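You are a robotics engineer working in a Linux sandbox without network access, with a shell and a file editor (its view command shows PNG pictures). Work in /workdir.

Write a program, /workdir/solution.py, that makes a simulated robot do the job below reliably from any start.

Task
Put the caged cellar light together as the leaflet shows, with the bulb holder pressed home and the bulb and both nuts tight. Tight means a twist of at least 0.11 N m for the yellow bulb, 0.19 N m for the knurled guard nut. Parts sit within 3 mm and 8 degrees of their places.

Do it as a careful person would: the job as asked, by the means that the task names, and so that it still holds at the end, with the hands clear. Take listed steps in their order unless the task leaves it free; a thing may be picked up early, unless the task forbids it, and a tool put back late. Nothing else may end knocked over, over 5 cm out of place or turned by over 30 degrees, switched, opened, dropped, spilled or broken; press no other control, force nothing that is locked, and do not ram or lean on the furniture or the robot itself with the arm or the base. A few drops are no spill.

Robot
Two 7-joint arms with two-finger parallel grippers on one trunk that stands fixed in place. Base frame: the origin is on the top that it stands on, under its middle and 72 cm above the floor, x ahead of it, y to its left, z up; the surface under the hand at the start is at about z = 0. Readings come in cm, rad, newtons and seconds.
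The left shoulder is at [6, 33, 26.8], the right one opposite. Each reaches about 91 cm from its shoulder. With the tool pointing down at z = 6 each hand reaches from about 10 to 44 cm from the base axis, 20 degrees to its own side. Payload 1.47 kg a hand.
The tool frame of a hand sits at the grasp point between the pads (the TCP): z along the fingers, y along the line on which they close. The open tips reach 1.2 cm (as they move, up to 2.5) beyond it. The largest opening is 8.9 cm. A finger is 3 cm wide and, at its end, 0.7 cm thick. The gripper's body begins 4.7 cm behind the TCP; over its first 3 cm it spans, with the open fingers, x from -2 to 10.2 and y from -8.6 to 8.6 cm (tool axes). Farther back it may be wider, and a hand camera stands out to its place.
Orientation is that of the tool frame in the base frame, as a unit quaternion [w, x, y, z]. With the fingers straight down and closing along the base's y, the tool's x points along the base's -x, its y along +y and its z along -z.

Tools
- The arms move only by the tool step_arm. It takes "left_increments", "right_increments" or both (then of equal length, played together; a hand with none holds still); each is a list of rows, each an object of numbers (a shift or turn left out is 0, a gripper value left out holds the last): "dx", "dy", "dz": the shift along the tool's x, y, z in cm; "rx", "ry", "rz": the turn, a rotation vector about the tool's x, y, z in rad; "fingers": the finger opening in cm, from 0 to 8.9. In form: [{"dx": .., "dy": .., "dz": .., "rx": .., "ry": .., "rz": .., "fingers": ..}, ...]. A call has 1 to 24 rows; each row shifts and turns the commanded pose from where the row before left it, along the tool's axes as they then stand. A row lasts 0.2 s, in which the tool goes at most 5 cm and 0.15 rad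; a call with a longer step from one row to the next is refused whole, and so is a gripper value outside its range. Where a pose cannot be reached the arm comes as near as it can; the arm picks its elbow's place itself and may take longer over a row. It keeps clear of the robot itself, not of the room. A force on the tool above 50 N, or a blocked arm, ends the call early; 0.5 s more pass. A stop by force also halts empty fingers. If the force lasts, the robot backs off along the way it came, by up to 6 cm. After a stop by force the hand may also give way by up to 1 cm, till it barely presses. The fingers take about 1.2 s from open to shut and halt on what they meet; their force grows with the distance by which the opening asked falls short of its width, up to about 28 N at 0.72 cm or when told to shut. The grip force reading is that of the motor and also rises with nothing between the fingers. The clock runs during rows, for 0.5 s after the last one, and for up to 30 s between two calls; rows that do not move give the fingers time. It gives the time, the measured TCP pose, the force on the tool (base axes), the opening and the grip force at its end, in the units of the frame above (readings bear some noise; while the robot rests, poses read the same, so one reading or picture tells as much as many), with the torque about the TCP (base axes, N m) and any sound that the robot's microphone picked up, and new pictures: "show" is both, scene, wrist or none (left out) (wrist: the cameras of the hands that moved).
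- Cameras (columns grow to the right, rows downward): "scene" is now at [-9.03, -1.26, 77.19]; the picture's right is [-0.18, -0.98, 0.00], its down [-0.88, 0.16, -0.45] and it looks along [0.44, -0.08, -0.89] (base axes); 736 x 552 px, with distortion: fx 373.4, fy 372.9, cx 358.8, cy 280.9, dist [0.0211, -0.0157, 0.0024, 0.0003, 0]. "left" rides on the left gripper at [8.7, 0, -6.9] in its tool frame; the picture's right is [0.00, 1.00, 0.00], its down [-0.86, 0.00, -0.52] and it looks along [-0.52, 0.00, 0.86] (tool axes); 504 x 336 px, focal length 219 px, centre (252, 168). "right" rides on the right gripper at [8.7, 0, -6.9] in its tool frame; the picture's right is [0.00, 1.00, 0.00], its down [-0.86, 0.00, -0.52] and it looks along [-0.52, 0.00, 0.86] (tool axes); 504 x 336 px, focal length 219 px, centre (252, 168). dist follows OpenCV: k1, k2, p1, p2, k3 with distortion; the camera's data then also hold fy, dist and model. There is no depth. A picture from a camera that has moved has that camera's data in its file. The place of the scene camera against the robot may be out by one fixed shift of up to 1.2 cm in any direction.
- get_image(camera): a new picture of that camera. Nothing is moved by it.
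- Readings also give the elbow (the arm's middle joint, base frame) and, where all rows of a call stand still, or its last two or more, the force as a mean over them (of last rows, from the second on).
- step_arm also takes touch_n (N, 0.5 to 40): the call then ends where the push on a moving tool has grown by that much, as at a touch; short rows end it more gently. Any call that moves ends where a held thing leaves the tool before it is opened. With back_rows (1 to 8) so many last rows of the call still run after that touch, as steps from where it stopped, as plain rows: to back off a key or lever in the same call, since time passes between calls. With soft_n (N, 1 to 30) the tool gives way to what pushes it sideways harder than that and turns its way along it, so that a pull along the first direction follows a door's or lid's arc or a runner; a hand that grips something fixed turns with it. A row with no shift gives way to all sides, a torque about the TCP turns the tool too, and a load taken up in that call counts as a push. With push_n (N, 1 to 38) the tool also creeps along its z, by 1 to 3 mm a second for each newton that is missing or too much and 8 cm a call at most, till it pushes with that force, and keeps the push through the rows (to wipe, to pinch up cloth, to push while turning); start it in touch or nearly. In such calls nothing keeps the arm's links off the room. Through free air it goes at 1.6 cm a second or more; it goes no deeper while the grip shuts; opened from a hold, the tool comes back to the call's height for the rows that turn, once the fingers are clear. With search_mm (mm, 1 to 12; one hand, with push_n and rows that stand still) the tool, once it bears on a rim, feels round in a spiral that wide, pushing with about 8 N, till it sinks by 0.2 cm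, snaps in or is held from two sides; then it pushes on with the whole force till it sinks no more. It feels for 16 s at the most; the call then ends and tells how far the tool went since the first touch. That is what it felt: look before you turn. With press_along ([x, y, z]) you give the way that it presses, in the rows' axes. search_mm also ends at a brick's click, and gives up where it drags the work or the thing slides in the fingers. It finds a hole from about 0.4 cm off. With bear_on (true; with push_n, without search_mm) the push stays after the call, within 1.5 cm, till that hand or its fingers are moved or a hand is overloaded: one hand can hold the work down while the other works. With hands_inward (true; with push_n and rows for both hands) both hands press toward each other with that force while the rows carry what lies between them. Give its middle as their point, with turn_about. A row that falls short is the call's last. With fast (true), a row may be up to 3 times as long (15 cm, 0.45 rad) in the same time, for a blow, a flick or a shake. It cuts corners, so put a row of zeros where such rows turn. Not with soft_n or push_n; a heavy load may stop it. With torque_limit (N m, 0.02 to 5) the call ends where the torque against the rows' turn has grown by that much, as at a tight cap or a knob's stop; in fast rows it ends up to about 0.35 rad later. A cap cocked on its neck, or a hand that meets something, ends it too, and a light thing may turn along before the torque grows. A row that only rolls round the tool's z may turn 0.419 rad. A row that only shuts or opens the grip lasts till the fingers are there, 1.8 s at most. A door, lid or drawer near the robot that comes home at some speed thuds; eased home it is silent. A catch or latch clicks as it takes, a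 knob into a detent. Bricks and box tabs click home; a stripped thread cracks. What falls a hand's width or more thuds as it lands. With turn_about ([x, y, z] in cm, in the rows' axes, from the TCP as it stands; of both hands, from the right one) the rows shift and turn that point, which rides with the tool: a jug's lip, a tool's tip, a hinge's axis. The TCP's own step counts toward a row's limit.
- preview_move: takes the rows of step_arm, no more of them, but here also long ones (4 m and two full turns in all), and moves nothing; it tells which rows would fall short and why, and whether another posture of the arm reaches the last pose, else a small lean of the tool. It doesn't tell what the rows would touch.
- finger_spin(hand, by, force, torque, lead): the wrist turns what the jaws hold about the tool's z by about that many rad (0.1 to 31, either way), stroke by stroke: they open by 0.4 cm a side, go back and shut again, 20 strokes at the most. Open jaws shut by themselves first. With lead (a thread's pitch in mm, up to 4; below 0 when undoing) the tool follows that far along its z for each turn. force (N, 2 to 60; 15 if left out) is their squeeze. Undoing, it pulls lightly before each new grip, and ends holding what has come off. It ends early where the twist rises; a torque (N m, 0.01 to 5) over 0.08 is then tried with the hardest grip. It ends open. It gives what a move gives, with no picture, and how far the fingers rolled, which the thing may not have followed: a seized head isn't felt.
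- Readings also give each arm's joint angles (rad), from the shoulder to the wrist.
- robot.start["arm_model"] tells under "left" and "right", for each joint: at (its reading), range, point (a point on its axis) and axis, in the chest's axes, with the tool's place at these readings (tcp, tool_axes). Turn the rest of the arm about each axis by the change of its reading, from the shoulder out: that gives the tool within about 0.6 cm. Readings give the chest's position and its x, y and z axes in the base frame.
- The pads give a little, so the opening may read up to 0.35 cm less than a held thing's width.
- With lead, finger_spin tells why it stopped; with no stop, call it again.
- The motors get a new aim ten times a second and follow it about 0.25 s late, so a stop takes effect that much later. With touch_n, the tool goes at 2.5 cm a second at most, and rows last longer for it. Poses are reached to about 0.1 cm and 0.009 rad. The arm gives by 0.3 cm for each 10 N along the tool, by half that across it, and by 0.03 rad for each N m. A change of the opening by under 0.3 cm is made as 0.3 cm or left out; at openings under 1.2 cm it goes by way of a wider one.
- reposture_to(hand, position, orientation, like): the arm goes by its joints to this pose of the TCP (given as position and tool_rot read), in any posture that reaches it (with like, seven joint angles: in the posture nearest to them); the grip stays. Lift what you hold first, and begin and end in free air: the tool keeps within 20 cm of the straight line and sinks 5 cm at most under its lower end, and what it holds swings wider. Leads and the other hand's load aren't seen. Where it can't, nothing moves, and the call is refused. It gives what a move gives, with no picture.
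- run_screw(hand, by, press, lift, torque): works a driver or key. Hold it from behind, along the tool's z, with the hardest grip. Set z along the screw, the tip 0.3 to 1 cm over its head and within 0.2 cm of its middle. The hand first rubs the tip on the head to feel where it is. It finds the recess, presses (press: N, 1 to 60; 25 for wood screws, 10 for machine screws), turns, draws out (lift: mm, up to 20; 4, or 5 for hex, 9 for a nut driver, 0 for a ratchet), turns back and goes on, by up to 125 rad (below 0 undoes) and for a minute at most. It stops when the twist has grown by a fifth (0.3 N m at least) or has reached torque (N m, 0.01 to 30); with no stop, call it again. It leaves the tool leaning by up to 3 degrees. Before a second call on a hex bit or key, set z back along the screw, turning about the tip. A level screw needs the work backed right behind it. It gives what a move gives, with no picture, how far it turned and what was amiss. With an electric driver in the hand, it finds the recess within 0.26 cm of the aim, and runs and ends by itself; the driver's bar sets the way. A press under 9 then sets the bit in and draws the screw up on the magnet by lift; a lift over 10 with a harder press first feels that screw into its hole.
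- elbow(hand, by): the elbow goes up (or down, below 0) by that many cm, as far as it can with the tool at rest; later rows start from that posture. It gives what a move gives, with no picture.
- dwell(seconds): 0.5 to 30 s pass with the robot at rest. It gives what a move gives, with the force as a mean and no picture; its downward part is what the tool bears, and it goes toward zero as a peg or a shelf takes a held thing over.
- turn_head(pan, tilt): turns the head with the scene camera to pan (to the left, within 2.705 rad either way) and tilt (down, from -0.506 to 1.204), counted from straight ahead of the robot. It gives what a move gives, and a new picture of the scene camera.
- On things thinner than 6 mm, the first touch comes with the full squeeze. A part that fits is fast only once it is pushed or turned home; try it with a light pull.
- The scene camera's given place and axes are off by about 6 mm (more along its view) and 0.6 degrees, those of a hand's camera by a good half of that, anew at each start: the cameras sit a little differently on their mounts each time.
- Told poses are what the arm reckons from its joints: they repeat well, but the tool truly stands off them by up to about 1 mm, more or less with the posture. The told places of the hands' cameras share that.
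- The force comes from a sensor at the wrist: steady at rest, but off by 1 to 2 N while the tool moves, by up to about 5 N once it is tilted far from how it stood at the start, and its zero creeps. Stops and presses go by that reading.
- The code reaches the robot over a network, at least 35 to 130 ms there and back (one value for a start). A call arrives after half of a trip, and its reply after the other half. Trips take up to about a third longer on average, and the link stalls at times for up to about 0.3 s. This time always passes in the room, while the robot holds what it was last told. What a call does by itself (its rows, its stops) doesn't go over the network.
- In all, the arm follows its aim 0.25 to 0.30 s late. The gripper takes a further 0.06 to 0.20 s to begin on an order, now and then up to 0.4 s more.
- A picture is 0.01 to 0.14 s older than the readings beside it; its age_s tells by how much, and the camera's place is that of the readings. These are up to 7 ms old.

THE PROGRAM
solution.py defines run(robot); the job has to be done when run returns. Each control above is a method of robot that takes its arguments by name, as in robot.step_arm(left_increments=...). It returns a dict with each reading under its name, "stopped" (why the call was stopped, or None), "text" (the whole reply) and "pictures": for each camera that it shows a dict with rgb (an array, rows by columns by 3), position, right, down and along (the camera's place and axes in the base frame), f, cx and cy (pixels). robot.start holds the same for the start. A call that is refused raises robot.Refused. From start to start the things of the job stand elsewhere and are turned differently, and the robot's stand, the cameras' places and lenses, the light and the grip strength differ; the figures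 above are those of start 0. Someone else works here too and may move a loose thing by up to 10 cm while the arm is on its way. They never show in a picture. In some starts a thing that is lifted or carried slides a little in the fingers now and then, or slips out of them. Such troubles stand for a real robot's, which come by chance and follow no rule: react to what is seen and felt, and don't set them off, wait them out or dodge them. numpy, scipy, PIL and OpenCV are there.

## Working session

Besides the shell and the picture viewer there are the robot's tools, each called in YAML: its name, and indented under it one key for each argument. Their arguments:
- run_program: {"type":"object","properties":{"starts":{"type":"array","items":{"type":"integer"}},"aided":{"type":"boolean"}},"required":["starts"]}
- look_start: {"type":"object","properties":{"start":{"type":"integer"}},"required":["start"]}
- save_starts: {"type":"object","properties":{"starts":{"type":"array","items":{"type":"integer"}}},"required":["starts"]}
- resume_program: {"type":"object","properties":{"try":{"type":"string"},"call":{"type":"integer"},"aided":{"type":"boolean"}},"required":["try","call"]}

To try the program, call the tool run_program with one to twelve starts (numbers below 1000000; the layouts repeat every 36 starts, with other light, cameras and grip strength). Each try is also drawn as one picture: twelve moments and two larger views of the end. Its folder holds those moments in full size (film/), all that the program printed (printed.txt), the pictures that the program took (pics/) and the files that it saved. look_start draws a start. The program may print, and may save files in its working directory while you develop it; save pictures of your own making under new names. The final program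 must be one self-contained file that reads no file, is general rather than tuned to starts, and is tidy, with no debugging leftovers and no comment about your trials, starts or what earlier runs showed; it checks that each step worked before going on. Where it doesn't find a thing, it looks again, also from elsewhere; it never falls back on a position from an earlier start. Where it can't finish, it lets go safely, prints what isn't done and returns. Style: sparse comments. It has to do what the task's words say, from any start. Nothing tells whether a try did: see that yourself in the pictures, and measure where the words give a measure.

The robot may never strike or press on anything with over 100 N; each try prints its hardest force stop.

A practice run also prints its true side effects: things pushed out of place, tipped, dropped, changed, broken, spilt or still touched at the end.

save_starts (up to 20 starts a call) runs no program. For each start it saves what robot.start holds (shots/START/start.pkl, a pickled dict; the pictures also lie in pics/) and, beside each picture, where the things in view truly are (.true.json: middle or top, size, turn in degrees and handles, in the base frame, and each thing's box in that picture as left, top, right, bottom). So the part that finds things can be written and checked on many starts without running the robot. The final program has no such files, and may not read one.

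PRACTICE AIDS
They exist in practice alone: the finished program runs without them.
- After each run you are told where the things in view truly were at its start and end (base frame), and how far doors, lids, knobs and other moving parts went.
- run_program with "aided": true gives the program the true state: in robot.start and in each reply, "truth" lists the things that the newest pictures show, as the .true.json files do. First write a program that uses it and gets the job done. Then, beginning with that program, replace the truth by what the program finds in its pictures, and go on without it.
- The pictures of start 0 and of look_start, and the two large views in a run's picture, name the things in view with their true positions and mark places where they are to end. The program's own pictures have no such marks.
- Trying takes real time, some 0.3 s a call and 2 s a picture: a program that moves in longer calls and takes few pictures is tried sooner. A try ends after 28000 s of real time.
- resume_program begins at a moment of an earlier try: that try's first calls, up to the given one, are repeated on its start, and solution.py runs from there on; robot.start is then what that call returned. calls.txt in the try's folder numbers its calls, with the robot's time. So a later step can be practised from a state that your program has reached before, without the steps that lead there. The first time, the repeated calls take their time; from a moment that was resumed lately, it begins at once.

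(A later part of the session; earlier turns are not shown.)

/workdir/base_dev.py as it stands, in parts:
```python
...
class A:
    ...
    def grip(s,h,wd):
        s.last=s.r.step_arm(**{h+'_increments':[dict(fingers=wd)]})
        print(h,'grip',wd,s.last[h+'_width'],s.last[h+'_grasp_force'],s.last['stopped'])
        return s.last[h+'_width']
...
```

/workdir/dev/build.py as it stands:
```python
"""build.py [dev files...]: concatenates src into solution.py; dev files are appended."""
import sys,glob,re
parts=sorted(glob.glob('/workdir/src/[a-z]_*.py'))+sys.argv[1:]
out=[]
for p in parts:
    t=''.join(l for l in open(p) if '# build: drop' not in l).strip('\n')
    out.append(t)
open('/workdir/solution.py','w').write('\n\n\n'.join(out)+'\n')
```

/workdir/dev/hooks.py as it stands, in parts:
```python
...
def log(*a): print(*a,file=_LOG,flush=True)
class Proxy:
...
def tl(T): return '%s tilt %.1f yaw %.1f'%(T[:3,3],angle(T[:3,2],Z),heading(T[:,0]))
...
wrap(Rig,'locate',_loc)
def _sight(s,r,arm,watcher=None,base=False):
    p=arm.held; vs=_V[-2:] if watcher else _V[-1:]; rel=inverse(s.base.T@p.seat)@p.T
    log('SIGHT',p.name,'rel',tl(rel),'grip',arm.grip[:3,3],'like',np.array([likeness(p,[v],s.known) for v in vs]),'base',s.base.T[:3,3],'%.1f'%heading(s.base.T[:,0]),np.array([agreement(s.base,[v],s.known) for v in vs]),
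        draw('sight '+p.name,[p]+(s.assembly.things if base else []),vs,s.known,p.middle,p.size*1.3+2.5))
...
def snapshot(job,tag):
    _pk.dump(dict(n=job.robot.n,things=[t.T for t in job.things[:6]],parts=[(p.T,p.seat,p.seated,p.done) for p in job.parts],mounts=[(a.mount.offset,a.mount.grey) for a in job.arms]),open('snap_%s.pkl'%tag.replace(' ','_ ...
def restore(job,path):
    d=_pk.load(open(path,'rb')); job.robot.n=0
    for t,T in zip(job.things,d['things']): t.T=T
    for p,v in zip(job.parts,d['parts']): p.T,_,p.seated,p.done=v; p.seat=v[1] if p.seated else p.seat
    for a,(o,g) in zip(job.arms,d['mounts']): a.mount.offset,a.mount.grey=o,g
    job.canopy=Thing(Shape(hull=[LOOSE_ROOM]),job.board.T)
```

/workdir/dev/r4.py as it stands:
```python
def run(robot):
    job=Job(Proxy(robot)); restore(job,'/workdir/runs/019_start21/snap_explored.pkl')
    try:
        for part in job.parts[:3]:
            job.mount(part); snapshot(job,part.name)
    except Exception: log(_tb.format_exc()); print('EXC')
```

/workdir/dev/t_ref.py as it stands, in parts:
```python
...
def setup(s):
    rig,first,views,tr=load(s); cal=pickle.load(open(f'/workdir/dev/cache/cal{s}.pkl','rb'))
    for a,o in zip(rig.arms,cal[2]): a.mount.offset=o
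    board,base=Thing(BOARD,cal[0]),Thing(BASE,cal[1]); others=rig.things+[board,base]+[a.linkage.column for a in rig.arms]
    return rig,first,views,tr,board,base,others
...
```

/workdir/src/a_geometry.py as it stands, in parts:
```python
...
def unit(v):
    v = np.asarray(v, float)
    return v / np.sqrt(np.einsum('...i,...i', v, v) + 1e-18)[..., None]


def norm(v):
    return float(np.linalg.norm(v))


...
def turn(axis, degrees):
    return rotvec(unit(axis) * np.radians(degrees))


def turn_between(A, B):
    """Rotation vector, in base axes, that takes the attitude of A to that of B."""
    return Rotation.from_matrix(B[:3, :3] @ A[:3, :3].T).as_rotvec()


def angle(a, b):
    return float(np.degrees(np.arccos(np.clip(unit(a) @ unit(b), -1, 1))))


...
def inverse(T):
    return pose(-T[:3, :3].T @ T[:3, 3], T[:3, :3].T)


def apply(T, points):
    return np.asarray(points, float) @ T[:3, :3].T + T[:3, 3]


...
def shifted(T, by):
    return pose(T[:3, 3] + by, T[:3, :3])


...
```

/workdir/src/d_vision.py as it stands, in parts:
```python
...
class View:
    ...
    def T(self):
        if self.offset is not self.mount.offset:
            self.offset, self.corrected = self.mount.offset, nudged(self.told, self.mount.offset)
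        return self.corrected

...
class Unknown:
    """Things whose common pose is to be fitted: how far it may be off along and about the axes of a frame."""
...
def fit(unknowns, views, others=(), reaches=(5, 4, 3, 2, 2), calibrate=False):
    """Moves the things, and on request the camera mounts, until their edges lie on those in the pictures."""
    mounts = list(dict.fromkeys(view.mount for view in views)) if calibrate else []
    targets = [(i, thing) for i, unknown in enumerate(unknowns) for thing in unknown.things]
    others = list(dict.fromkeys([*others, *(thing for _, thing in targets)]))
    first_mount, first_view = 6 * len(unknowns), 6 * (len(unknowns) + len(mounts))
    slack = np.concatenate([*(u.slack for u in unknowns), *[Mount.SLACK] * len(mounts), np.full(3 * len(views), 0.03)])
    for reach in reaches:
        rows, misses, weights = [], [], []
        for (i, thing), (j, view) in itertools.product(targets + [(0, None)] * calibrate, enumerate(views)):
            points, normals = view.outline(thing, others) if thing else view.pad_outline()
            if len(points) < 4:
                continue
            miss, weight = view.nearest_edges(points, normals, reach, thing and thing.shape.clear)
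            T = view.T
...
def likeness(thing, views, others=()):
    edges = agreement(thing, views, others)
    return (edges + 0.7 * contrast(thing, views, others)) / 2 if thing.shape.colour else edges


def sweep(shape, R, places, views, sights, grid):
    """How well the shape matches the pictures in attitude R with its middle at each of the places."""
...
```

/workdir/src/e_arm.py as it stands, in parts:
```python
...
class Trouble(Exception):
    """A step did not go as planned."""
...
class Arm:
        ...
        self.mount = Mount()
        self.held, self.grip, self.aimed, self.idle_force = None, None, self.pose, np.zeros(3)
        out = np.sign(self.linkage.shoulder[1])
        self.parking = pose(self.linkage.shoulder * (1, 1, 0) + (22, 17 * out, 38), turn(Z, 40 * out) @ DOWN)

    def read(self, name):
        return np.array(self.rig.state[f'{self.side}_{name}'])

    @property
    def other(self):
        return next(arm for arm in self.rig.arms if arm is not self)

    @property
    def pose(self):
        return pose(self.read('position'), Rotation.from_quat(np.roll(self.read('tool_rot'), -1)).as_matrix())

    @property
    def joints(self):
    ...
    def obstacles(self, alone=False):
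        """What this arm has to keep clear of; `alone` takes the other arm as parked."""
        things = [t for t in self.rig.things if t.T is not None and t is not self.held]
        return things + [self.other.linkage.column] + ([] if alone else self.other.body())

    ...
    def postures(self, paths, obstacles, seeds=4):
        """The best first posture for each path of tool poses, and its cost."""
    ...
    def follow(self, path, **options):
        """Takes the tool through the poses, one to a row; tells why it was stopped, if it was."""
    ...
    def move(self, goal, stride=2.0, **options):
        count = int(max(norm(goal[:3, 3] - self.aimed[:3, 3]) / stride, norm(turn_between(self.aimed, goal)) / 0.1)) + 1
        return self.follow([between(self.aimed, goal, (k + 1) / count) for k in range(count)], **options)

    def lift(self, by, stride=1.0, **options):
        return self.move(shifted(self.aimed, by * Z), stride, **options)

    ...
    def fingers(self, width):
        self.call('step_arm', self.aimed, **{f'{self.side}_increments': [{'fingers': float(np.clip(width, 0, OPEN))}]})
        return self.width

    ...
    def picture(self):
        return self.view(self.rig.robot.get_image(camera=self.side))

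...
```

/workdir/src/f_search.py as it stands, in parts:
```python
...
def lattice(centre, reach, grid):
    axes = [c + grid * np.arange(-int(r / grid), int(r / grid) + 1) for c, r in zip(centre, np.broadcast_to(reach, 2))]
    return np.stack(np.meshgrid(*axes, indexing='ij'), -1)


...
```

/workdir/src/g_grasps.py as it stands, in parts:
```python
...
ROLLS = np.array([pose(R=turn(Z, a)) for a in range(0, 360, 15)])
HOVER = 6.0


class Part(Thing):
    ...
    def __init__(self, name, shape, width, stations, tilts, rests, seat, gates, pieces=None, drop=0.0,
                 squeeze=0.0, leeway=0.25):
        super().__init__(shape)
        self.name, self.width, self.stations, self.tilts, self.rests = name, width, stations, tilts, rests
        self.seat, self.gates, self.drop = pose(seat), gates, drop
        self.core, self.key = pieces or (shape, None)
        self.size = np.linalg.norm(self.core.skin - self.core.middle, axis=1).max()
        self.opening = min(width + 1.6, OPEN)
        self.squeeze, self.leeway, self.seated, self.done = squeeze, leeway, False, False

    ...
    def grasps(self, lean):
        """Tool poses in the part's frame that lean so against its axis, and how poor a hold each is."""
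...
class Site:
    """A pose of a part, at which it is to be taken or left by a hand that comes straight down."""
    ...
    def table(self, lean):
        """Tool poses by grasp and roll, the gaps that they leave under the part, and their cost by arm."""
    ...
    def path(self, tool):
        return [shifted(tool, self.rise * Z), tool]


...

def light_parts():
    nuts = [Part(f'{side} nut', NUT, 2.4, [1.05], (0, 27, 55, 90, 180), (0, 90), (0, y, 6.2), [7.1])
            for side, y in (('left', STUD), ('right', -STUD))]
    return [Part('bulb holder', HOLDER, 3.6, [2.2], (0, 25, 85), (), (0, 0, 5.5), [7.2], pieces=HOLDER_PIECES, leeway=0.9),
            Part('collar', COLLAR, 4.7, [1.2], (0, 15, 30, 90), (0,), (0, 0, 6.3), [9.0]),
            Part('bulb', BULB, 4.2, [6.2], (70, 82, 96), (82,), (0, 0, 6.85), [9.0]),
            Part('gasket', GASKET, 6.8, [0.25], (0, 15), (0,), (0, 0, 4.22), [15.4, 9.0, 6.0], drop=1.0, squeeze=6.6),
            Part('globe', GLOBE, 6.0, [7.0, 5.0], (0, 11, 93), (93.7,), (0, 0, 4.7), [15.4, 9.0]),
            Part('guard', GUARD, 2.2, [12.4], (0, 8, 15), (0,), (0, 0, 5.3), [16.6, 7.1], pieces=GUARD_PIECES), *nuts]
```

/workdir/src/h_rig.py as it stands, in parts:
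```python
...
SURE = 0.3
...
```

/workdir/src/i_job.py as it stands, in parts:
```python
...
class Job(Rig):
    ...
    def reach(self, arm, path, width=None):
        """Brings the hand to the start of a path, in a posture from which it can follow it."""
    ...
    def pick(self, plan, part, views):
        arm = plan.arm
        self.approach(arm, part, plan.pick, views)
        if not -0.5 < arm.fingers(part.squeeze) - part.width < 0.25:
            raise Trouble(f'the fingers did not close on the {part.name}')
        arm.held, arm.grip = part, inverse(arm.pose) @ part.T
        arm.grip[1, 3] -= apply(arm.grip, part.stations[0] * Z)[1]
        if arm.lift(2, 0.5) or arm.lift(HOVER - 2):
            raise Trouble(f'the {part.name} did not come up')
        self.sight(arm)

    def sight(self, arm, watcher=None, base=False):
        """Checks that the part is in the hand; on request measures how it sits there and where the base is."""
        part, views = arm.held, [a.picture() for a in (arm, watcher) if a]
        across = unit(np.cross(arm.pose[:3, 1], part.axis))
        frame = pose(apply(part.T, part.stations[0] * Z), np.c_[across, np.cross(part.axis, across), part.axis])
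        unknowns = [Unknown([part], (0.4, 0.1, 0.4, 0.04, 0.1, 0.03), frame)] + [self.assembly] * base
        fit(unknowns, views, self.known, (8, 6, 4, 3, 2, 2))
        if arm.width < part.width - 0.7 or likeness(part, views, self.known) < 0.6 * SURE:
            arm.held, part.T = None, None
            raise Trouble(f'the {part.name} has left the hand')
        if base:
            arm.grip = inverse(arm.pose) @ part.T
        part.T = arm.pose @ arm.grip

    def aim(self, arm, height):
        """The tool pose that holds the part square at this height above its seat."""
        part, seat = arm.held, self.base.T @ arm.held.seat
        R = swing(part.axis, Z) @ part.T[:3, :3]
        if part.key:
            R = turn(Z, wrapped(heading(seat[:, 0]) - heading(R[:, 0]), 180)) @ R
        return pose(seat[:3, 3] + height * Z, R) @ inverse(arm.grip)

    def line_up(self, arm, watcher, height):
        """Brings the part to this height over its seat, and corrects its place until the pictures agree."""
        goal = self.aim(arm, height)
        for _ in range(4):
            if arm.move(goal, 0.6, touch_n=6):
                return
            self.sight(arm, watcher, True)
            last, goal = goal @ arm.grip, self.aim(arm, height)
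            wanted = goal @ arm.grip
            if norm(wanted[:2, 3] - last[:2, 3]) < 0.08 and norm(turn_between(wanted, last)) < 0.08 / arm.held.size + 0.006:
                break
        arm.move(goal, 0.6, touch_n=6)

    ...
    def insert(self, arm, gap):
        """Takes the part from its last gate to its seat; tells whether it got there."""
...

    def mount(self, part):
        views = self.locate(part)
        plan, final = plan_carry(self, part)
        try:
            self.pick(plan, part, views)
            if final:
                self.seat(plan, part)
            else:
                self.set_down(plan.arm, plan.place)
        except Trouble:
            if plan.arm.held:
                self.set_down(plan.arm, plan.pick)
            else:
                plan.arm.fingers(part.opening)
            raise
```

```bash
cd /workdir && grep -v "repost" runs/020*/log.txt | cut -c1-190
```

```text
search bulb holder 2 [ 36.23 -26.03   3.19] tilt 0.8 yaw 0.0 0.58
LOCATED bulb holder [ 36.24 -26.06   3.2 ] tilt 0.0 yaw 0.0 like 0.58 o001 cpu 19
PLAN bulb holder right cost 0.7 gap 0.0 tilts 0 0 final cpu 21
  #11 t66 step_a r 1  [ 37.4  -26.22  17.59] F [-0.3  0.   0.1] Tz 0.000 w 5.2 
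  #16 t72 step_a r 8 {'touch_n': 6} [ 36.2  -26.04   7.89] F [-0.4 -0.1  0.5] Tz 0.000 w 5.2 
  #17 t74 step_a r 5 {'touch_n': 6} [ 36.26 -26.04   6.76] F [-0.2  0.   0.1] Tz 0.000 w 5.2 
  #18 t75 step_a r 1  [ 36.25 -26.04   6.77] F [-0.4  0.2  0.7] Tz 0.000 w 3.52 
  #19 t76 step_a r 4  [ 36.27 -26.1    8.75] F [ 0.  -0.2 -0.6] Tz 0.000 w 3.52 
  #20 t78 step_a r 5  [ 36.24 -26.07  12.74] F [ 0.  -0.3 -0.6] Tz 0.000 w 3.52 
SIGHT bulb holder rel [  5.02 -15.01   3.65] tilt 0.1 yaw -0.0 grip [-0.03 -0.01  3.57] like [0.19] base [ 31.24 -11.06   0.01] 0.0 [0.25] o002
SIGHT bulb holder rel [ 0.07 -0.15  3.64] tilt 5.0 yaw -0.0 grip [-0.08 -0.    3.59] like [0.22 0.24] base [ 31.26 -11.     0.02] 0.1 [0.5  0.62] o003
  #28 t93 step_a r 4 {'touch_n': 6} [ 31.53 -11.23  11.06] F [-0.4  0.2  1.2] Tz 0.000 w 3.48 STOP stopped in row 4 (right hand): touch
  #29 t94 step_a r 6 {'touch_n': 6} [ 31.54 -11.19  11.05] F [0.1 0.2 0.5] Tz 0.000 w 3.48 STOP stopped in row 3 (right hand): touch
  #30 t111 step_a r 6 {'push_n': 7, 'press_along': [-0.08, -0.01, 1.0], 'search_mm': 3} [ 31.69 -11.09  10.32] F [2.2 1.7 5.4] Tz 0.030 w 3.48 
  #31 t112 step_a r 1  [ 31.68 -11.09  10.32] F [3.2 0.3 3.4] Tz 0.010 w 3.48 
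  #32 t113 step_a r 1  [ 31.67 -11.09  10.32] F [3.1 0.7 3.4] Tz 0.010 w 3.48 
  #33 t114 step_a r 3 {'touch_n': 6} [ 31.53 -11.18  10.31] F [ 0.7  0.6 -1.6] Tz 0.000 w 3.48 STOP stopped in row 3 (right hand): touch
  #34 t116 step_a r 2  [ 31.51 -11.1   10.93] F [ 0.4 -0.2 -0.4] Tz -0.010 w 3.48 
SIGHT bulb holder rel [0.08 0.15 1.23] tilt 1.7 yaw 3.8 grip [-0.11 -0.    4.18] like [0.43 0.37] base [ 31.21 -11.18   0.02] -0.1 [0.47 0.57] o004
  #37 t118 step_a r 1 {'touch_n': 6} [ 31.23 -11.15  10.96] F [-0.2 -0.3 -0.8] Tz 0.010 w 3.48 
SIGHT bulb holder rel [-0.06 -0.    1.14] tilt 0.9 yaw -0.0 grip [-0.17 -0.01  4.29] like [0.44 0.36] base [ 31.19 -11.18   0.02] -0.1 [0.49 0.57] o005
  #40 t119 step_a r 1 {'touch_n': 6} [ 31.27 -11.14  11.06] F [ 0.  -0.3 -0.5] Tz 0.000 w 3.48 
  #41 t120 step_a r 3 {'touch_n': 6} [ 31.29 -11.14  10.94] F [0.2 0.1 0.5] Tz 0.000 w 3.48 STOP stopped in row 3 (right hand): touch
  #42 t126 step_a r 6 {'push_n': 7, 'press_along': [-0.07, 0.01, 1.0], 'search_mm': 3} [ 31.25 -11.17  10.39] F [ 0.6 -0.1  0.9] Tz 0.010 w 3.48 STOP stopped in row 6 (right hand): it sank a
  #43 t127 step_a r 7 {'touch_n': 6} [ 31.25 -11.16  10.39] F [0.2 0.1 1. ] Tz 0.000 w 3.48 STOP stopped in row 4 (right hand): touch
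  #44 t129 step_a r 6 {'push_n': 30, 'press_along': [-0.08, 0.01, 1.0]} [ 31.52 -11.14   9.26] F [-3.1 -6.4 21.1] Tz 0.110 w 3.48  heard: snap
  #45 t130 step_a r 3  [ 31.44 -11.17   9.26] F [4.  0.  5.2] Tz 0.060 w 3.48 
  #46 t131 step_a r 1  [ 31.44 -11.17   9.26] F [2.5 1.  1.8] Tz 0.030 w 3.48 
  #47 t132 step_a r 1  [ 31.27 -11.27   9.12] F [ 0.2 -0.3  0.5] Tz -0.020 w 4.24 
  #48 t133 step_a r 1  [ 31.28 -11.27   9.12] F [ 0.2 -0.2  0.6] Tz -0.010 w 5.24 
  #49 t135 step_a r 4 {'touch_n': 8} [ 31.3  -11.24  10.61] F [-0.1 -0.4  0.4] Tz 0.010 w 5.24 
  #50 t136 step_a r 3  [ 31.32 -11.21  12.87] F [-0.1 -0.3  0.3] Tz 0.000 w 5.24 
SEAT bulb holder [0.03 0.02 0.03] tilt 0.8 yaw 3.4 like 0.54 o006
SNAP bulb holder call 52
search collar 2 [ 43.68 -23.53   0.04] tilt 0.4 yaw 0.0 0.59
LOCATED collar [ 43.68 -23.53   0.  ] tilt 0.0 yaw 0.0 like 0.59 o007 cpu 30
PLAN collar right cost 1.6 gap 0.0 tilts 0 0 final cpu 36
  #66 t168 step_a r 1  [ 43.03 -20.5   20.99] F [0.1 0.2 0.9] Tz 0.010 w 6.32 
  #70 t174 step_a r 8 {'touch_n': 6} [ 43.13 -23.54   3.9 ] F [-0.3  0.5  0.6] Tz 0.000 w 6.32 
  #71 t176 step_a r 5 {'touch_n': 6} [ 43.13 -23.52   2.68] F [ 0.  -0.1  0.4] Tz 0.010 w 6.32 
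  #72 t178 step_a r 1  [ 43.13 -23.52   2.68] F [0.  0.1 0.8] Tz 0.020 w 4.68 
  #73 t180 step_a r 5  [ 43.19 -23.57   4.66] F [0.1 0.  0.1] Tz 0.010 w 4.68 
  #74 t181 step_a r 5  [ 43.18 -23.52   8.7 ] F [ 0.1 -0.1  0.1] Tz 0.000 w 4.68 
SIGHT collar rel [ 12.79 -12.07  -0.3 ] tilt 0.0 yaw 1.4 grip [0.54 0.   2.67] like [0.41] base [ 31.22 -11.14   0.02] -1.4 [0.38] o008
SIGHT collar rel [ 0.08 -0.16  4.76] tilt 2.3 yaw 89.8 grip [0.33 0.11 2.57] like [0.49 0.26] base [ 31.26 -11.16   0.02] -1.5 [0.53 0.51] o009
  #84 t198 step_a r 4 {'touch_n': 6} [ 31.13 -11.61  11.51] F [ 0.1 -0.2 -0.2] Tz 0.010 w 4.68 
SIGHT collar rel [ 0.03 -0.05  2.58] tilt 0.5 yaw 89.8 grip [0.3  0.12 2.62] like [0.46 0.25] base [ 31.26 -11.17   0.02] -1.5 [0.53 0.49] o010
  #87 t200 step_a r 1 {'touch_n': 6} [ 31.1  -11.57  11.55] F [-0.3  0.2  0.1] Tz 0.000 w 4.68 
  #88 t202 step_a r 8 {'touch_n': 6} [ 31.12 -11.57   9.43] F [ 0.1 -0.1 -0.5] Tz 0.010 w 4.68 
  #89 t204 step_a r 6 {'touch_n': 6} [ 31.16 -11.56   8.97] F [-1.  -0.7  4.7] Tz -0.010 w 4.68 
  #90 t204 step_a r 1  [ 31.15 -11.56   8.98] F [0.1 0.  0.9] Tz 0.000 w 4.68 
  #91 t206 step_a r 1  [ 31.15 -11.57   8.97] F [0.1 0.2 0.5] Tz 0.000 w 5.28 
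  #92 t207 step_a r 1  [ 31.15 -11.56   8.97] F [0.1 0.  0.8] Tz 0.000 w 6.28 
  #93 t208 step_a r 4 {'touch_n': 8} [ 31.11 -11.59  10.39] F [-0.1 -0.1 -0.1] Tz -0.010 w 6.28 
  #94 t210 step_a r 4  [ 31.11 -11.6   13.62] F [-0.3 -0.3  0.1] Tz 0.010 w 6.28 
SEAT collar [-0.01  0.11  0.05] tilt 1.7 yaw 89.8 like 0.44 o011
SNAP collar call 96
search bulb 2 [ 42.73 -33.78   1.06] tilt 81.7 yaw -80.5 0.55
LOCATED bulb [ 42.73 -33.78   1.06] tilt 81.7 yaw -80.5 like 0.55 o012 cpu 57
PLAN bulb right cost 4.1 gap 0.0 tilts 39 45 final cpu 72
  #110 t260 step_a r 1  [ 45.27 -33.2   18.97] F [-0.3  0.1  1.1] Tz 0.060 w 5.8 
  #115 t268 step_a r 8 {'touch_n': 6} [ 44.   -40.08   5.03] F [-0.7 -0.8  0.2] Tz -0.090 w 5.8 
  #116 t269 step_a r 5 {'touch_n': 6} [ 44.   -40.12   3.82] F [-0.3 -0.3  0.4] Tz -0.050 w 5.8 
  #117 t271 step_a r 1  [ 44.   -40.13   3.81] F [-0.3 -0.4  1. ] Tz -0.060 w 4.16 
  #118 t273 step_a r 5  [ 43.99 -40.11   5.86] F [-0.6 -0.6 -0.2] Tz -0.080 w 4.12 
  #119 t274 step_a r 5  [ 44.   -40.1    9.82] F [-0.8 -0.3  0.1] Tz -0.100 w 4.12 
SIGHT bulb rel [ 12.08 -22.29   0.17] tilt 81.5 yaw -78.7 grip [ 3.51 -0.    6.11] like [0.33] base [ 31.27 -11.15   0.02] -1.4 [0.24] o013
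SIGHT bulb rel [-0.04  0.06  4.12] tilt 0.6 yaw -59.5 grip [ 3.65 -0.01  6.12] like [0.46 0.24] base [ 31.24 -11.08   0.02] -1.5 [0.54 0.52] o014
  #128 t290 step_a r 4 {'touch_n': 6} [30.82 -9.48 15.9 ] F [-1.   0.6  0.9] Tz 0.130 w 4.12 
SIGHT bulb rel [-0.05 -0.    2.1 ] tilt 0.6 yaw -59.4 grip [ 3.69 -0.07  6.08] like [0.45 0.24] base [ 31.23 -11.09   0.03] -1.6 [0.55 0.53] o015
  #131 t292 step_a r 1 {'touch_n': 6} [30.8  -9.46 15.92] F [-1.2  0.2  0.9] Tz 0.150 w 4.12 
  #132 t294 step_a r 6 {'touch_n': 6} [30.75 -9.55 14.29] F [-1.1  0.8  0.7] Tz 0.130 w 4.12 
  #133 t296 step_a r 6 {'touch_n': 6} [30.8  -9.53 13.89] F [-1.3  0.3  1.6] Tz 0.120 w 4.12 STOP stopped in row 6 (right hand): touch
  #134 t298 step_a r 1  [30.8  -9.53 13.89] F [-1.   0.6  1. ] Tz 0.130 w 4.76 
  #135 t299 step_a r 1  [30.8  -9.53 13.88] F [-0.9  0.5  0.8] Tz 0.130 w 5.76 
  #136 t300 step_a r 4 {'touch_n': 8} [30.81 -9.57 15.43] F [-1.   0.3  1.1] Tz 0.140 w 5.76 
  #137 t302 step_a r 3  [30.82 -9.55 18.07] F [-1.   0.4  0.8] Tz 0.130 w 5.76 
SEAT bulb [ 0.01 -0.06  0.09] tilt 0.3 yaw -59.6 like 0.51 o016
SNAP bulb call 139
```

```bash
cd /workdir && cat > dev/ov.py <<'EOF'
"""ov.py run n1 n2 ...: side by side overlays -> /tmp/m.png"""
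import sys,glob,cv2,numpy as np
d=glob.glob('/workdir/runs/'+sys.argv[1]+'*')[0]; ims=[]
for n in sys.argv[2:]:
    f=glob.glob(d+'/o%03d_*'%int(n))[0]; im=cv2.imread(f); cv2.putText(im,f.split('/')[-1][:-4],(3,12),0,.4,(0,255,255),1); ims.append(im)
im=np.concatenate(ims,1); k=min(1,1700/im.shape[1]); cv2.imwrite('/tmp/m.png',cv2.resize(im,None,fx=k,fy=k,interpolation=cv2.INTER_AREA))
EOF
python dev/ov.py 020 2 3 5
```

```text
(no output)
```

View /tmp/m.png

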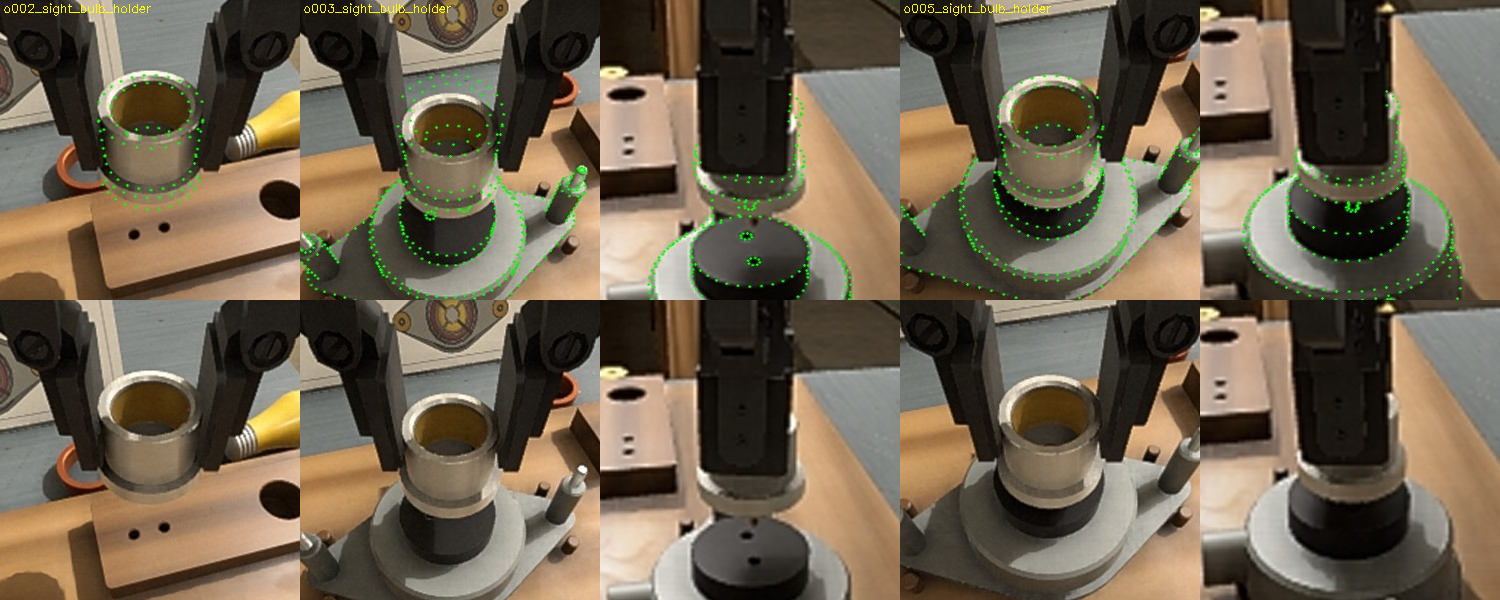

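```bash
cd /workdir && python - <<'EOF'
p='src/f_search.py'; s=open(p).read()
s+='''

def slide_guesses(part, pinch, views):
    """Likely poses of a part that has slid and turned between the pads; these close along the y of `pinch`."""
    slides = lattice((0, 0), 1.6, 0.25).reshape(-1, 2) @ pinch[:3, [0, 2]].T
    turns = [turn(pinch[:3, 1], a) for a in range(-28, 29, 7)]
    starts = [pose(pinch[:3, 3] + R @ (part.T[:3, 3] - pinch[:3, 3]), R @ part.T[:3, :3]) for R in turns]
    scores = np.array([sweep(part.shape, T[:3, :3], apply(T, part.shape.middle) + slides, views,
                             [np.ones(len(slides), bool)] * len(views), 0.2) for T in starts])
    return [shifted(starts[a], slides[scores[a].argmax()]) for a in {4, *np.argsort(-scores.max(1))[:2]}]
'''
open(p,'w').write(s)
p='src/d_vision.py'; s=open(p).read()
s=s.replace("np.full(3 * len(views), 0.03)])","np.full(3 * len(views), 0.05)])")
open(p,'w').write(s)
p='src/i_job.py'; s=open(p).read()
a=s.index("    def sight("); b=s.index("    def aim(")
s=s[:a]+'''    def sight(self, arm, watcher=None):
        """Measures how the part sits in the hand, and where the base is."""
        part, views = arm.held, [a.picture() for a in (arm, watcher) if a]
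        base = [self.assembly] if norm(part.middle - self.base.middle) < 22 and watcher else []
        fit(base, views, self.known, (8, 6, 4, 3))
        across = unit(np.cross(arm.pose[:3, 1], part.axis))
        pinch = inverse(part.T) @ pose(apply(part.T, part.stations[0] * Z),
                                       np.c_[across, np.cross(part.axis, across), part.axis])
        guesses = [(part.T, (0.15, 0.05, 0.15, 0.004, 0.008, 0.005), 1.15),
                   *((T, (0.3, 0.08, 0.3, 0.02, 0.08, 0.02), 1) for T in slide_guesses(part, part.T @ pinch, views))]
        found = []
        for part.T, slack, favour in guesses:
            fit([Unknown([part], slack, part.T @ pinch), *base], views, self.known)
            found.append((favour * likeness(part, views, self.known), part.T))
        score, part.T = max(found, key=lambda pair: pair[0])
        if arm.width < part.width - 0.7 or score < 0.7 * SURE:
            arm.held, part.T = None, None
            raise Trouble(f'the {part.name} has left the hand')
        arm.grip = inverse(arm.pose) @ part.T

'''+s[b:]
s=s.replace("self.sight(arm, watcher, True)","self.sight(arm, watcher)")
s=s.replace('''            raise Trouble(f'the {part.name} did not come up')
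        self.sight(arm)
''','''            raise Trouble(f'the {part.name} did not come up')
''')
open(p,'w').write(s)
p='dev/hooks.py'; s=open(p).read()
s=s.replace("def _sight(s,r,arm,watcher=None,base=False):\n","def _sight(s,r,arm,watcher=None):\n    base=bool(watcher)\n")
s=s.replace("'grip',arm.grip[:3,3]","'grip',arm.grip[:3,3],'%.1f'%angle(arm.grip[:3,2],-Z)")
open(p,'w').write(s)
EOF
python - <<'EOF'
import sys; sys.path.insert(0,'/workdir/dev')
s=open('/workdir/src/d_vision.py').read()
print(s[s.index('def fit'):][:700])
EOF
```

```text
def fit(unknowns, views, others=(), reaches=(5, 4, 3, 2, 2), calibrate=False):
    """Moves the things, and on request the camera mounts, until their edges lie on those in the pictures."""
    mounts = list(dict.fromkeys(view.mount for view in views)) if calibrate else []
    targets = [(i, thing) for i, unknown in enumerate(unknowns) for thing in unknown.things]
    others = list(dict.fromkeys([*others, *(thing for _, thing in targets)]))
    first_mount, first_view = 6 * len(unknowns), 6 * (len(unknowns) + len(mounts))
    slack = np.concatenate([*(u.slack for u in unknowns), *[Mount.SLACK] * len(mounts), np.full(3 * len(views), 0.05)])
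    for reach in reaches:
        rows, misses, weigh
```

```bash
cd /workdir && python - <<'EOF'
p='src/g_grasps.py'; s=open(p).read()
s=s.replace('''def light_parts():''','''def swivelled(tool, point, degrees):
    R = turn(Z, degrees)
    return pose(point + R @ (tool[:3, 3] - point), R @ tool[:3, :3])


def plan_strokes(rig, part):
    """An arm that can screw the seated part down, and its path: from above to the part, and through one stroke."""
    site, options = Site(rig, part, shifted(part.T, -0.3 * Z)), []
    for lean in (0, 15, -15, 30, -30):
        tools, _, cost = site.table(lean)
        worst = cost = cost + part.grasps(lean)[1][:, None] + 0.03 * abs(lean)
        for span in range(1, 9):
            worst = np.maximum(worst, np.roll(cost, span, 2))
            for a, grasp, roll in zip(*np.nonzero(np.isfinite(worst))):
                options.append((worst[a, grasp, roll] + 10 / span, rig.arms[a], tools[grasp, roll], 15 * span))
    for _, arm, tool, span in sorted(options, key=lambda option: option[0])[:60]:
        path = [*site.path(tool), *(swivelled(tool, part.T[:3, 3], -span * k / 3) for k in (1, 2, 3))]
        if np.isfinite(arm.postures(np.array([path]), arm.obstacles(True), 12)[1][0]):
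            return arm, path, span
    raise Trouble(f'no hand can turn the {part.name}')


def light_parts():''')
open(p,'w').write(s)
EOF
cat > dev/r5.py <<'EOF'
def ramp(job,part,lead,lim):
    arm,path,span=plan_strokes(job,part); log('STROKES',arm.side,span,tl(path[1]),'tilt',angle(-path[1][:3,2],Z))
    job.reach(arm,path,part.opening); c=part.T[:3,3]
    arm.move(path[1],0.4,touch_n=6); total=0
    for k in range(45):
        arm.fingers(0); n=int(span/8)+1
        st=arm.follow([shifted(swivelled(path[1],c,-span*j/n),-lead*span*j/n/360*Z) for j in range(1,n+1)],torque_limit=lim)
        total+=span
        if st: break
        arm.fingers(part.width+.8); arm.follow([swivelled(path[1],c,-span*j/n) for j in range(n-1,-1,-1)])
    log('total',total,job.state['text'][:600])
    arm.fingers(part.width+.8); arm.move(path[1]); arm.fingers(0)
    for k in range(1,25):
        arm.follow([swivelled(path[1],c,-2*k)])
    arm.fingers(part.opening); arm.lift(6)
def run(robot):
    job=Job(Proxy(robot)); restore(job,'/workdir/runs/020_start21/snap_bulb.pkl')
    try: ramp(job,job.parts[2],.36,.06)
    except Exception: log(_tb.format_exc()); print('EXC')
EOF
python dev/build.py dev/hooks.py dev/r5.py; tail -2 runs/020*/calls.txt
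```

```text
156 301.6 s get_image
157 301.7 s get_image
```

```bash
cd /workdir && sed -i "s/d=_pk.load(open(path,'rb')); job.robot.n=0/d=_pk.load(open(path,'rb')); job.robot.n=n or d['n']/; s/def restore(job,path):/def restore(job,path,n=0):/" dev/hooks.py && sed -i "s/snap_bulb.pkl')/snap_bulb.pkl',157)/" dev/r5.py && python dev/build.py dev/hooks.py dev/r5.py
```

```text
(no output)
```

resume_program:
  try: "runs/020_start21"
  call: 157

```text
start 21: the program ran to its end; ended at 409 s after 53 calls; force stops 0; side effects: none; picture: runs/021_start21/film.png
truly, at the start (base frame, cm): copper collar middle [43.6, -23.5, 0.8], turned 114.0 degrees; globe gasket middle [26.2, 13.8, 2.3], turned -90.0 degrees; glass globe middle [16.4, -1.9, 5.6], turned 15.0 degrees; wire guard middle [36.0, 9.0, 7.7], turned -90.0 degrees; porcelain bulb holder middle [36.2, -26.0, 4.2], turned -90.0 degrees; yellow bulb middle [43.1, -37.7, 1.7], turned 40.0 degrees; knurled guard nut middle [22.6, -42.7, 0.8], turned -17.0 degrees; knurled guard nut middle [37.4, -40.5, 2.0], turned 155.0 degrees; light base middle [31.8, -11.0, 3.9], turned -90.0 degrees; light parts board middle [31.2, -11.0, 1.6], turned -90.0 degrees; cellar light leaflet middle [59.5, -6.8, 13.3], turned -90.0 degrees
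truly, at the end (base frame, cm): copper collar middle [31.3, -11.1, 7.1], turned -160.0 degrees; globe gasket middle [26.3, 13.7, 2.3], turned -90.0 degrees; glass globe middle [16.4, -1.9, 5.6], turned 15.0 degrees; wire guard middle [36.1, 8.8, 7.7], turned -90.0 degrees; porcelain bulb holder middle [31.3, -11.1, 6.5], turned -93.0 degrees; yellow bulb middle [31.3, -11.1, 10.5], turned -72.0 degrees; knurled guard nut middle [22.6, -42.7, 0.8], turned -17.0 degrees; knurled guard nut middle [37.5, -40.7, 2.0], turned 155.0 degrees; light base middle [31.9, -11.1, 3.9], turned -93.0 degrees; light parts board middle [31.3, -11.2, 1.6], turned -90.0 degrees; cellar light leaflet middle [59.5, -6.8, 13.3], turned -90.0 degrees
```

```bash
cd /workdir && cat runs/021*/log.txt | cut -c1-190
```

```text
STROKES left 120 [ 31.29 -11.09  13.64] tilt 180.0 yaw 43.5 tilt 0.049380071515886484
  #158 t318 repost r   [30.95 -9.54 20.57] F [-1.1  0.1  0.6] Tz 0.160 w 5.76 
  #159 t321 repost r   [ 27.99 -50.03  38.03] F [-0.1  0.2  0.5] Tz 0.010 w 5.76 
  #160 t322 step_a l 1  [45.87  1.14 22.08] F [-1.   1.6  0.4] Tz 0.190 w 5.8 
  #161 t324 repost l   [45.8   1.16 27.06] F [-0.8  1.4  0.2] Tz 0.150 w 5.8 
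  #162 t325 repost l   [ 31.34 -11.09  19.64] F [ 0.2 -0.6 -0.2] Tz -0.010 w 5.8 
  #163 t329 step_a l 15 {'touch_n': 6} [ 31.29 -11.1   13.59] F [ 0.1 -0.4 -0.3] Tz 0.000 w 5.8 
  #164 t331 step_a l 1  [ 31.3  -11.12  13.69] F [ 1.2 -0.8  0. ] Tz 0.020 w 4.12 
  #165 t335 step_a l 16 {'torque_limit': 0.06} [ 31.24 -11.15  13.55] F [-1.3 -0.3  3.9] Tz 0.010 w 4.12 
  #166 t336 step_a l 1  [ 31.24 -11.13  13.53] F [ 0.  -0.5 -0.4] Tz 0.000 w 4.96 
  #167 t340 step_a l 16  [ 31.27 -11.11  13.58] F [ 0.1 -0.3 -0.2] Tz 0.000 w 4.96 
  #168 t342 step_a l 1  [ 31.29 -11.06  13.62] F [-0.4 -0.4 -0.1] Tz -0.010 w 4.08 
  #169 t348 step_a l 16 {'torque_limit': 0.06} [ 31.22 -11.1   13.48] F [-1.9  0.   3.7] Tz 0.030 w 4.08 
  #170 t349 step_a l 1  [ 31.22 -11.09  13.47] F [ 0.  -0.5 -0.3] Tz 0.000 w 5.0 
  #171 t353 step_a l 16  [ 31.27 -11.11  13.5 ] F [ 0.  -0.4 -0.5] Tz 0.000 w 5.0 
  #172 t355 step_a l 1  [ 31.27 -11.08  13.52] F [-0.1 -0.2 -0.2] Tz -0.010 w 4.12 
  #173 t359 step_a l 16 {'torque_limit': 0.06} [ 31.27 -11.13  13.41] F [-0.5 -0.2 -0.4] Tz 0.010 w 4.12 
  #174 t360 step_a l 1  [ 31.26 -11.12  13.4 ] F [-0.1 -0.3 -0.4] Tz 0.000 w 5.04 
  #175 t364 step_a l 16  [ 31.28 -11.11  13.52] F [ 0.  -0.2 -0.4] Tz 0.000 w 5.04 
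  #176 t366 step_a l 1  [ 31.28 -11.1   13.54] F [-0.2 -0.3 -0.2] Tz -0.010 w 4.12 
  #177 t371 step_a l 16 {'torque_limit': 0.06} [ 31.27 -11.11  13.42] F [-0.3  0.4  2.2] Tz 0.010 w 4.12 
  #178 t372 step_a l 1  [ 31.27 -11.13  13.34] F [-0.1 -0.4 -0.3] Tz 0.000 w 4.96 
  #179 t376 step_a l 16  [ 31.31 -11.09  13.64] F [ 0.2 -0.4 -0.5] Tz 0.000 w 4.96 
  #180 t378 step_a l 1  [ 31.3  -11.07  13.67] F [ 0.  -0.2 -0.1] Tz 0.000 w 4.08 
  #181 t380 step_a l 16 {'torque_limit': 0.06} [ 31.31 -11.09  13.63] F [ 0.  -0.5 -0.1] Tz -0.100 w 4.08 STOP stopped in row 7 (left hand): the torque grew by the amount asked
total 600 t: 380.2
left_position: [31.31, -11.09, 13.63]
left_tool_rot: [0.002, 1.0, 0.03, -0.001]
left_ft_force: [0.0, -0.5, -0.1]
left_wrist_torque: [0.09, -0.01, -0.1]
left_width: 4.08
left_grasp_force: 27.5
left_joint angles: [0.749, 0.243, 0.318, 2.028, -0.094, 0.881, 1.175]
left_elbow: [13.59, 23.69, 54.0]
right_position: [28.02, -50.0, 38.03]
right_tool_rot: [0.0, 0.344, 0.939, 0.0]
right_ft_force: [-0.2, 0.1, 0.8]
right_wrist_torque: [0.01, -0.04, 0.01]
right_width: 5.76
right_grasp_force: 0.0
right_joint angles: [0.4, -0.885, -0.571, 2.14, -0.442, 1.78, -2.524]
right_elbow: [-11.2, -43.33, 48.8
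  #182 t381 step_a l 1  [ 31.31 -11.09  13.62] F [-0.1 -0.4 -0.4] Tz 0.000 w 5.0 
  #183 t383 step_a l 7  [ 31.34 -11.08  13.59] F [-0.1 -0.6 -0.4] Tz -0.010 w 5.0 
  #184 t385 step_a l 1  [ 31.31 -11.1   13.62] F [-0.2 -0.1  0.1] Tz 0.000 w 4.12 
  #185 t386 step_a l 1  [ 31.31 -11.1   13.62] F [-0.1 -0.4  0. ] Tz 0.090 w 4.12 
  #186 t386 step_a l 1  [ 31.31 -11.1   13.62] F [ 0.1 -0.5 -0.5] Tz 0.100 w 4.12 
  #187 t387 step_a l 1  [ 31.31 -11.1   13.62] F [ 0.1 -0.6 -0.4] Tz 0.110 w 4.12 
  #188 t388 step_a l 1  [ 31.33 -11.09  13.62] F [ 0.2 -0.4 -0.4] Tz 0.120 w 4.12 
  #189 t389 step_a l 1  [ 31.33 -11.09  13.61] F [ 0.  -0.7 -0.5] Tz 0.150 w 4.12 
  #190 t390 step_a l 1  [ 31.33 -11.09  13.61] F [-0.1 -0.8 -0.3] Tz 0.160 w 4.12 
  #191 t390 step_a l 1  [ 31.34 -11.09  13.61] F [ 0.  -0.8 -0.2] Tz 0.170 w 4.12 
  #192 t391 step_a l 1  [ 31.34 -11.09  13.61] F [ 0.1 -0.6 -0.3] Tz 0.180 w 4.12 
  #193 t392 step_a l 1  [ 31.34 -11.09  13.61] F [-0.2 -0.7 -0.2] Tz 0.190 w 4.12 
  #194 t393 step_a l 1  [ 31.34 -11.09  13.6 ] F [-0.1 -0.4 -0.4] Tz 0.190 w 4.12 
  #195 t394 step_a l 1  [ 31.34 -11.09  13.6 ] F [-0.2 -0.8 -0.4] Tz 0.220 w 4.12 
  #196 t394 step_a l 1  [ 31.35 -11.09  13.6 ] F [-0.7 -0.9 -0.4] Tz 0.570 w 4.12 
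  #197 t395 step_a l 1  [ 31.38 -11.05  13.6 ] F [-0.2 -0.8 -0.6] Tz 0.820 w 4.12 
  #198 t397 step_a l 1  [ 31.25 -11.11  13.6 ] F [ 0.7  0.8 -2.4] Tz 0.740 w 4.12 
  #199 t398 step_a l 1  [ 31.21 -11.16  13.61] F [-0.2  1.5 -3.4] Tz 0.680 w 4.12 
  #200 t399 step_a l 1  [ 31.17 -11.18  13.63] F [-0.5 -0.2 -4.3] Tz 0.670 w 4.12 
  #201 t400 step_a l 1  [ 31.27 -11.16  13.61] F [-1.8 -0.7 -0.7] Tz 0.600 w 4.12 
  #202 t401 step_a l 1  [ 31.32 -11.11  13.6 ] F [-0.8 -2.2  0.9] Tz 0.610 w 4.08 
  #203 t402 step_a l 1  [ 31.36 -11.1   13.6 ] F [ 0.4 -1.4  1.8] Tz 0.670 w 4.08 
  #204 t403 step_a l 1  [ 31.31 -11.09  13.6 ] F [ 0.7 -1.8  2. ] Tz 0.730 w 4.08 
  #205 t404 step_a l 1  [ 31.35 -11.08  13.59] F [ 0.3 -1.4  2.5] Tz 0.810 w 4.08 
  #206 t404 step_a l 1  [ 31.31 -11.08  13.59] F [ 1.9 -2.7  0. ] Tz 0.830 w 4.12 
  #207 t405 step_a l 1  [ 31.34 -11.08  13.58] F [ 0.7 -1.8  0.2] Tz 0.850 w 4.12 
  #208 t406 step_a l 1  [ 31.28 -11.08  13.58] F [ 0.4 -1.4  0.1] Tz 0.820 w 4.12 
  #209 t407 step_a l 1  [ 31.28 -11.08  13.58] F [ 0.1 -0.7 -0.4] Tz 0.000 w 5.76 
  #210 t409 step_a l 6  [ 31.33 -11.09  19.62] F [ 0.1 -0.4 -0.2] Tz -0.010 w 5.76 
```

```bash
cd /workdir
python - <<'EOF'
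p='src/g_grasps.py'; s=open(p).read()
s=s.replace("squeeze=0.0, leeway=0.25):","squeeze=0.0, leeway=0.25, torque=0.0):")
s=s.replace("self.squeeze, self.leeway, self.seated, self.done = squeeze, leeway, False, False","self.squeeze, self.leeway, self.torque = squeeze, leeway, torque\n        self.seated = self.done = False")
s=s.replace("(0, y, 6.2), [7.1])","(0, y, 6.2), [7.1], torque=0.19)").replace("(0, 0, 6.85), [9.0])","(0, 0, 6.85), [9.0], torque=0.11)")
s=s.replace("HOVER = 6.0\n","HOVER = 6.0\nTHREAD = 0.49\n")
open(p,'w').write(s)
p='src/e_arm.py'; s=open(p).read()
s=s.replace('''    @property
    def load(self):''','''    def twist(self, point):
        """The torque on the hand about the upright line through the point."""
        return (self.read('wrist_torque') + np.cross(self.pose[:3, 3] - point, self.push) / 100)[2]

    @property
    def load(self):''')
open(p,'w').write(s)
p='src/i_job.py'; s=open(p).read()
s=s.replace('''    def mount(self, part):''','''    def stroke(self, arm, part, tool, span):
        """Turns the part by one stroke and lets go; tells whether it has become tight."""
        centre, idle, count = part.T[:3, 3], arm.twist(part.T[:3, 3]), span // 8 + 1
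        if abs(arm.fingers(0) - part.width) > 0.4:
            raise Trouble(f'the fingers did not close on the {part.name}')
        path = [shifted(swivelled(tool, centre, -span * s), -0.11 * s * Z) for s in np.arange(1, count + 1) / count]
        if arm.follow(path, torque_limit=0.5 * part.torque):
            while (arm.twist(centre) - idle < 1.6 * part.torque
                   and np.degrees(norm(turn_between(tool, arm.aimed))) < span):
                if arm.follow([swivelled(arm.aimed, centre, -1.5)]):
                    break
        twist = arm.twist(centre)
        arm.fingers(part.width + 0.8)
        return twist - arm.twist(centre) > 1.4 * part.torque

    def tighten(self, part):
        arm, path, span = plan_strokes(self, part)
        self.reach(arm, path, part.opening)
        tool, tight = path[1], False
        if not arm.move(tool, 0.4, touch_n=6):
            for _ in range(2800 // span):
                tight = self.stroke(arm, part, tool, span)
                if tight:
                    break
                gone = np.degrees(norm(turn_between(tool, arm.aimed)))
                arm.follow([swivelled(tool, part.T[:3, 3], -a) for a in np.linspace(gone, 0, int(gone / 8) + 2)[1:]])
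        arm.fingers(part.opening)
        arm.lift(HOVER, 0.6)
        if not tight:
            raise Trouble(f'the {part.name} does not get tight')
        part.T = shifted(self.base.T @ part.seat, -THREAD * Z)

    def mount(self, part):''')
open(p,'w').write(s)
EOF
cat > dev/r4.py <<'EOF'
def run(robot):
    job=Job(Proxy(robot)); restore(job,'/workdir/runs/020_start21/snap_bulb.pkl',157)
    try:
        for part in job.parts[2:]:
            if not part.seated: job.mount(part); snapshot(job,part.name)
            if part.torque: job.tighten(part); snapshot(job,part.name+' tight')
    except Exception: log(_tb.format_exc()); print('EXC')
EOF
cat >> dev/hooks.py <<'EOF'
_ps=plan_strokes
def plan_strokes(rig,part):
    r=_ps(rig,part); log('STROKES',part.name,r[0].side,r[2],'tilt %.0f'%angle(-r[1][1][:3,2],Z),r[1][1][:3,3],'cpu %.0f'%_tm.process_time()); return r
EOF
python dev/build.py dev/hooks.py dev/r4.py
```

```text
(no output)
```

resume_program:
  try: "runs/020_start21"
  call: 157

```text
start 21: the program ran to its end; ended at 429 s after 53 calls; force stops 0; side effects: none; picture: runs/022_start21/film.png
truly, at the start (base frame, cm): copper collar middle [43.6, -23.5, 0.8], turned 114.0 degrees; globe gasket middle [26.2, 13.8, 2.3], turned -90.0 degrees; glass globe middle [16.4, -1.9, 5.6], turned 15.0 degrees; wire guard middle [36.0, 9.0, 7.7], turned -90.0 degrees; porcelain bulb holder middle [36.2, -26.0, 4.2], turned -90.0 degrees; yellow bulb middle [43.1, -37.7, 1.7], turned 40.0 degrees; knurled guard nut middle [22.6, -42.7, 0.8], turned -17.0 degrees; knurled guard nut middle [37.4, -40.5, 2.0], turned 155.0 degrees; light base middle [31.8, -11.0, 3.9], turned -90.0 degrees; light parts board middle [31.2, -11.0,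 1.6], turned -90.0 degrees; cellar light leaflet middle [59.5, -6.8, 13.3], turned -90.0 degrees
truly, at the end (base frame, cm): copper collar middle [31.3, -11.1, 7.1], turned -160.0 degrees; globe gasket middle [26.3, 13.7, 2.3], turned -90.0 degrees; glass globe middle [16.4, -1.9, 5.6], turned 15.0 degrees; wire guard middle [36.1, 8.8, 7.7], turned -90.0 degrees; porcelain bulb holder middle [31.3, -11.1, 6.5], turned -93.0 degrees; yellow bulb middle [31.3, -11.1, 10.5], turned -65.0 degrees; knurled guard nut middle [22.6, -42.7, 0.8], turned -17.0 degrees; knurled guard nut middle [37.5, -40.7, 2.0], turned 155.0 degrees; fan cap middle [25.5, 41.4, 1.6], turned -90.0 degrees; fan wheel middle [31.5, 40.3, 2.2], turned -90.0 degrees; slide carrier middle [37.0, 39.3, 3.3], turned 0.0 degrees; cellar light leaflet middle [59.5, -6.8, 13.3], turned -90.0 degrees; projector base middle [29.3, 61.7, 5.9], turned -90.0 degrees; projector lamp middle [34.8, 31.3, 4.6], turned -90.0 degrees; knurled hood nut middle [26.5, 35.6, 1.8], turned -90.0 degrees; lens barrel middle [44.7, 39.6, 3.6], turned -90.0 degrees
EXC
```

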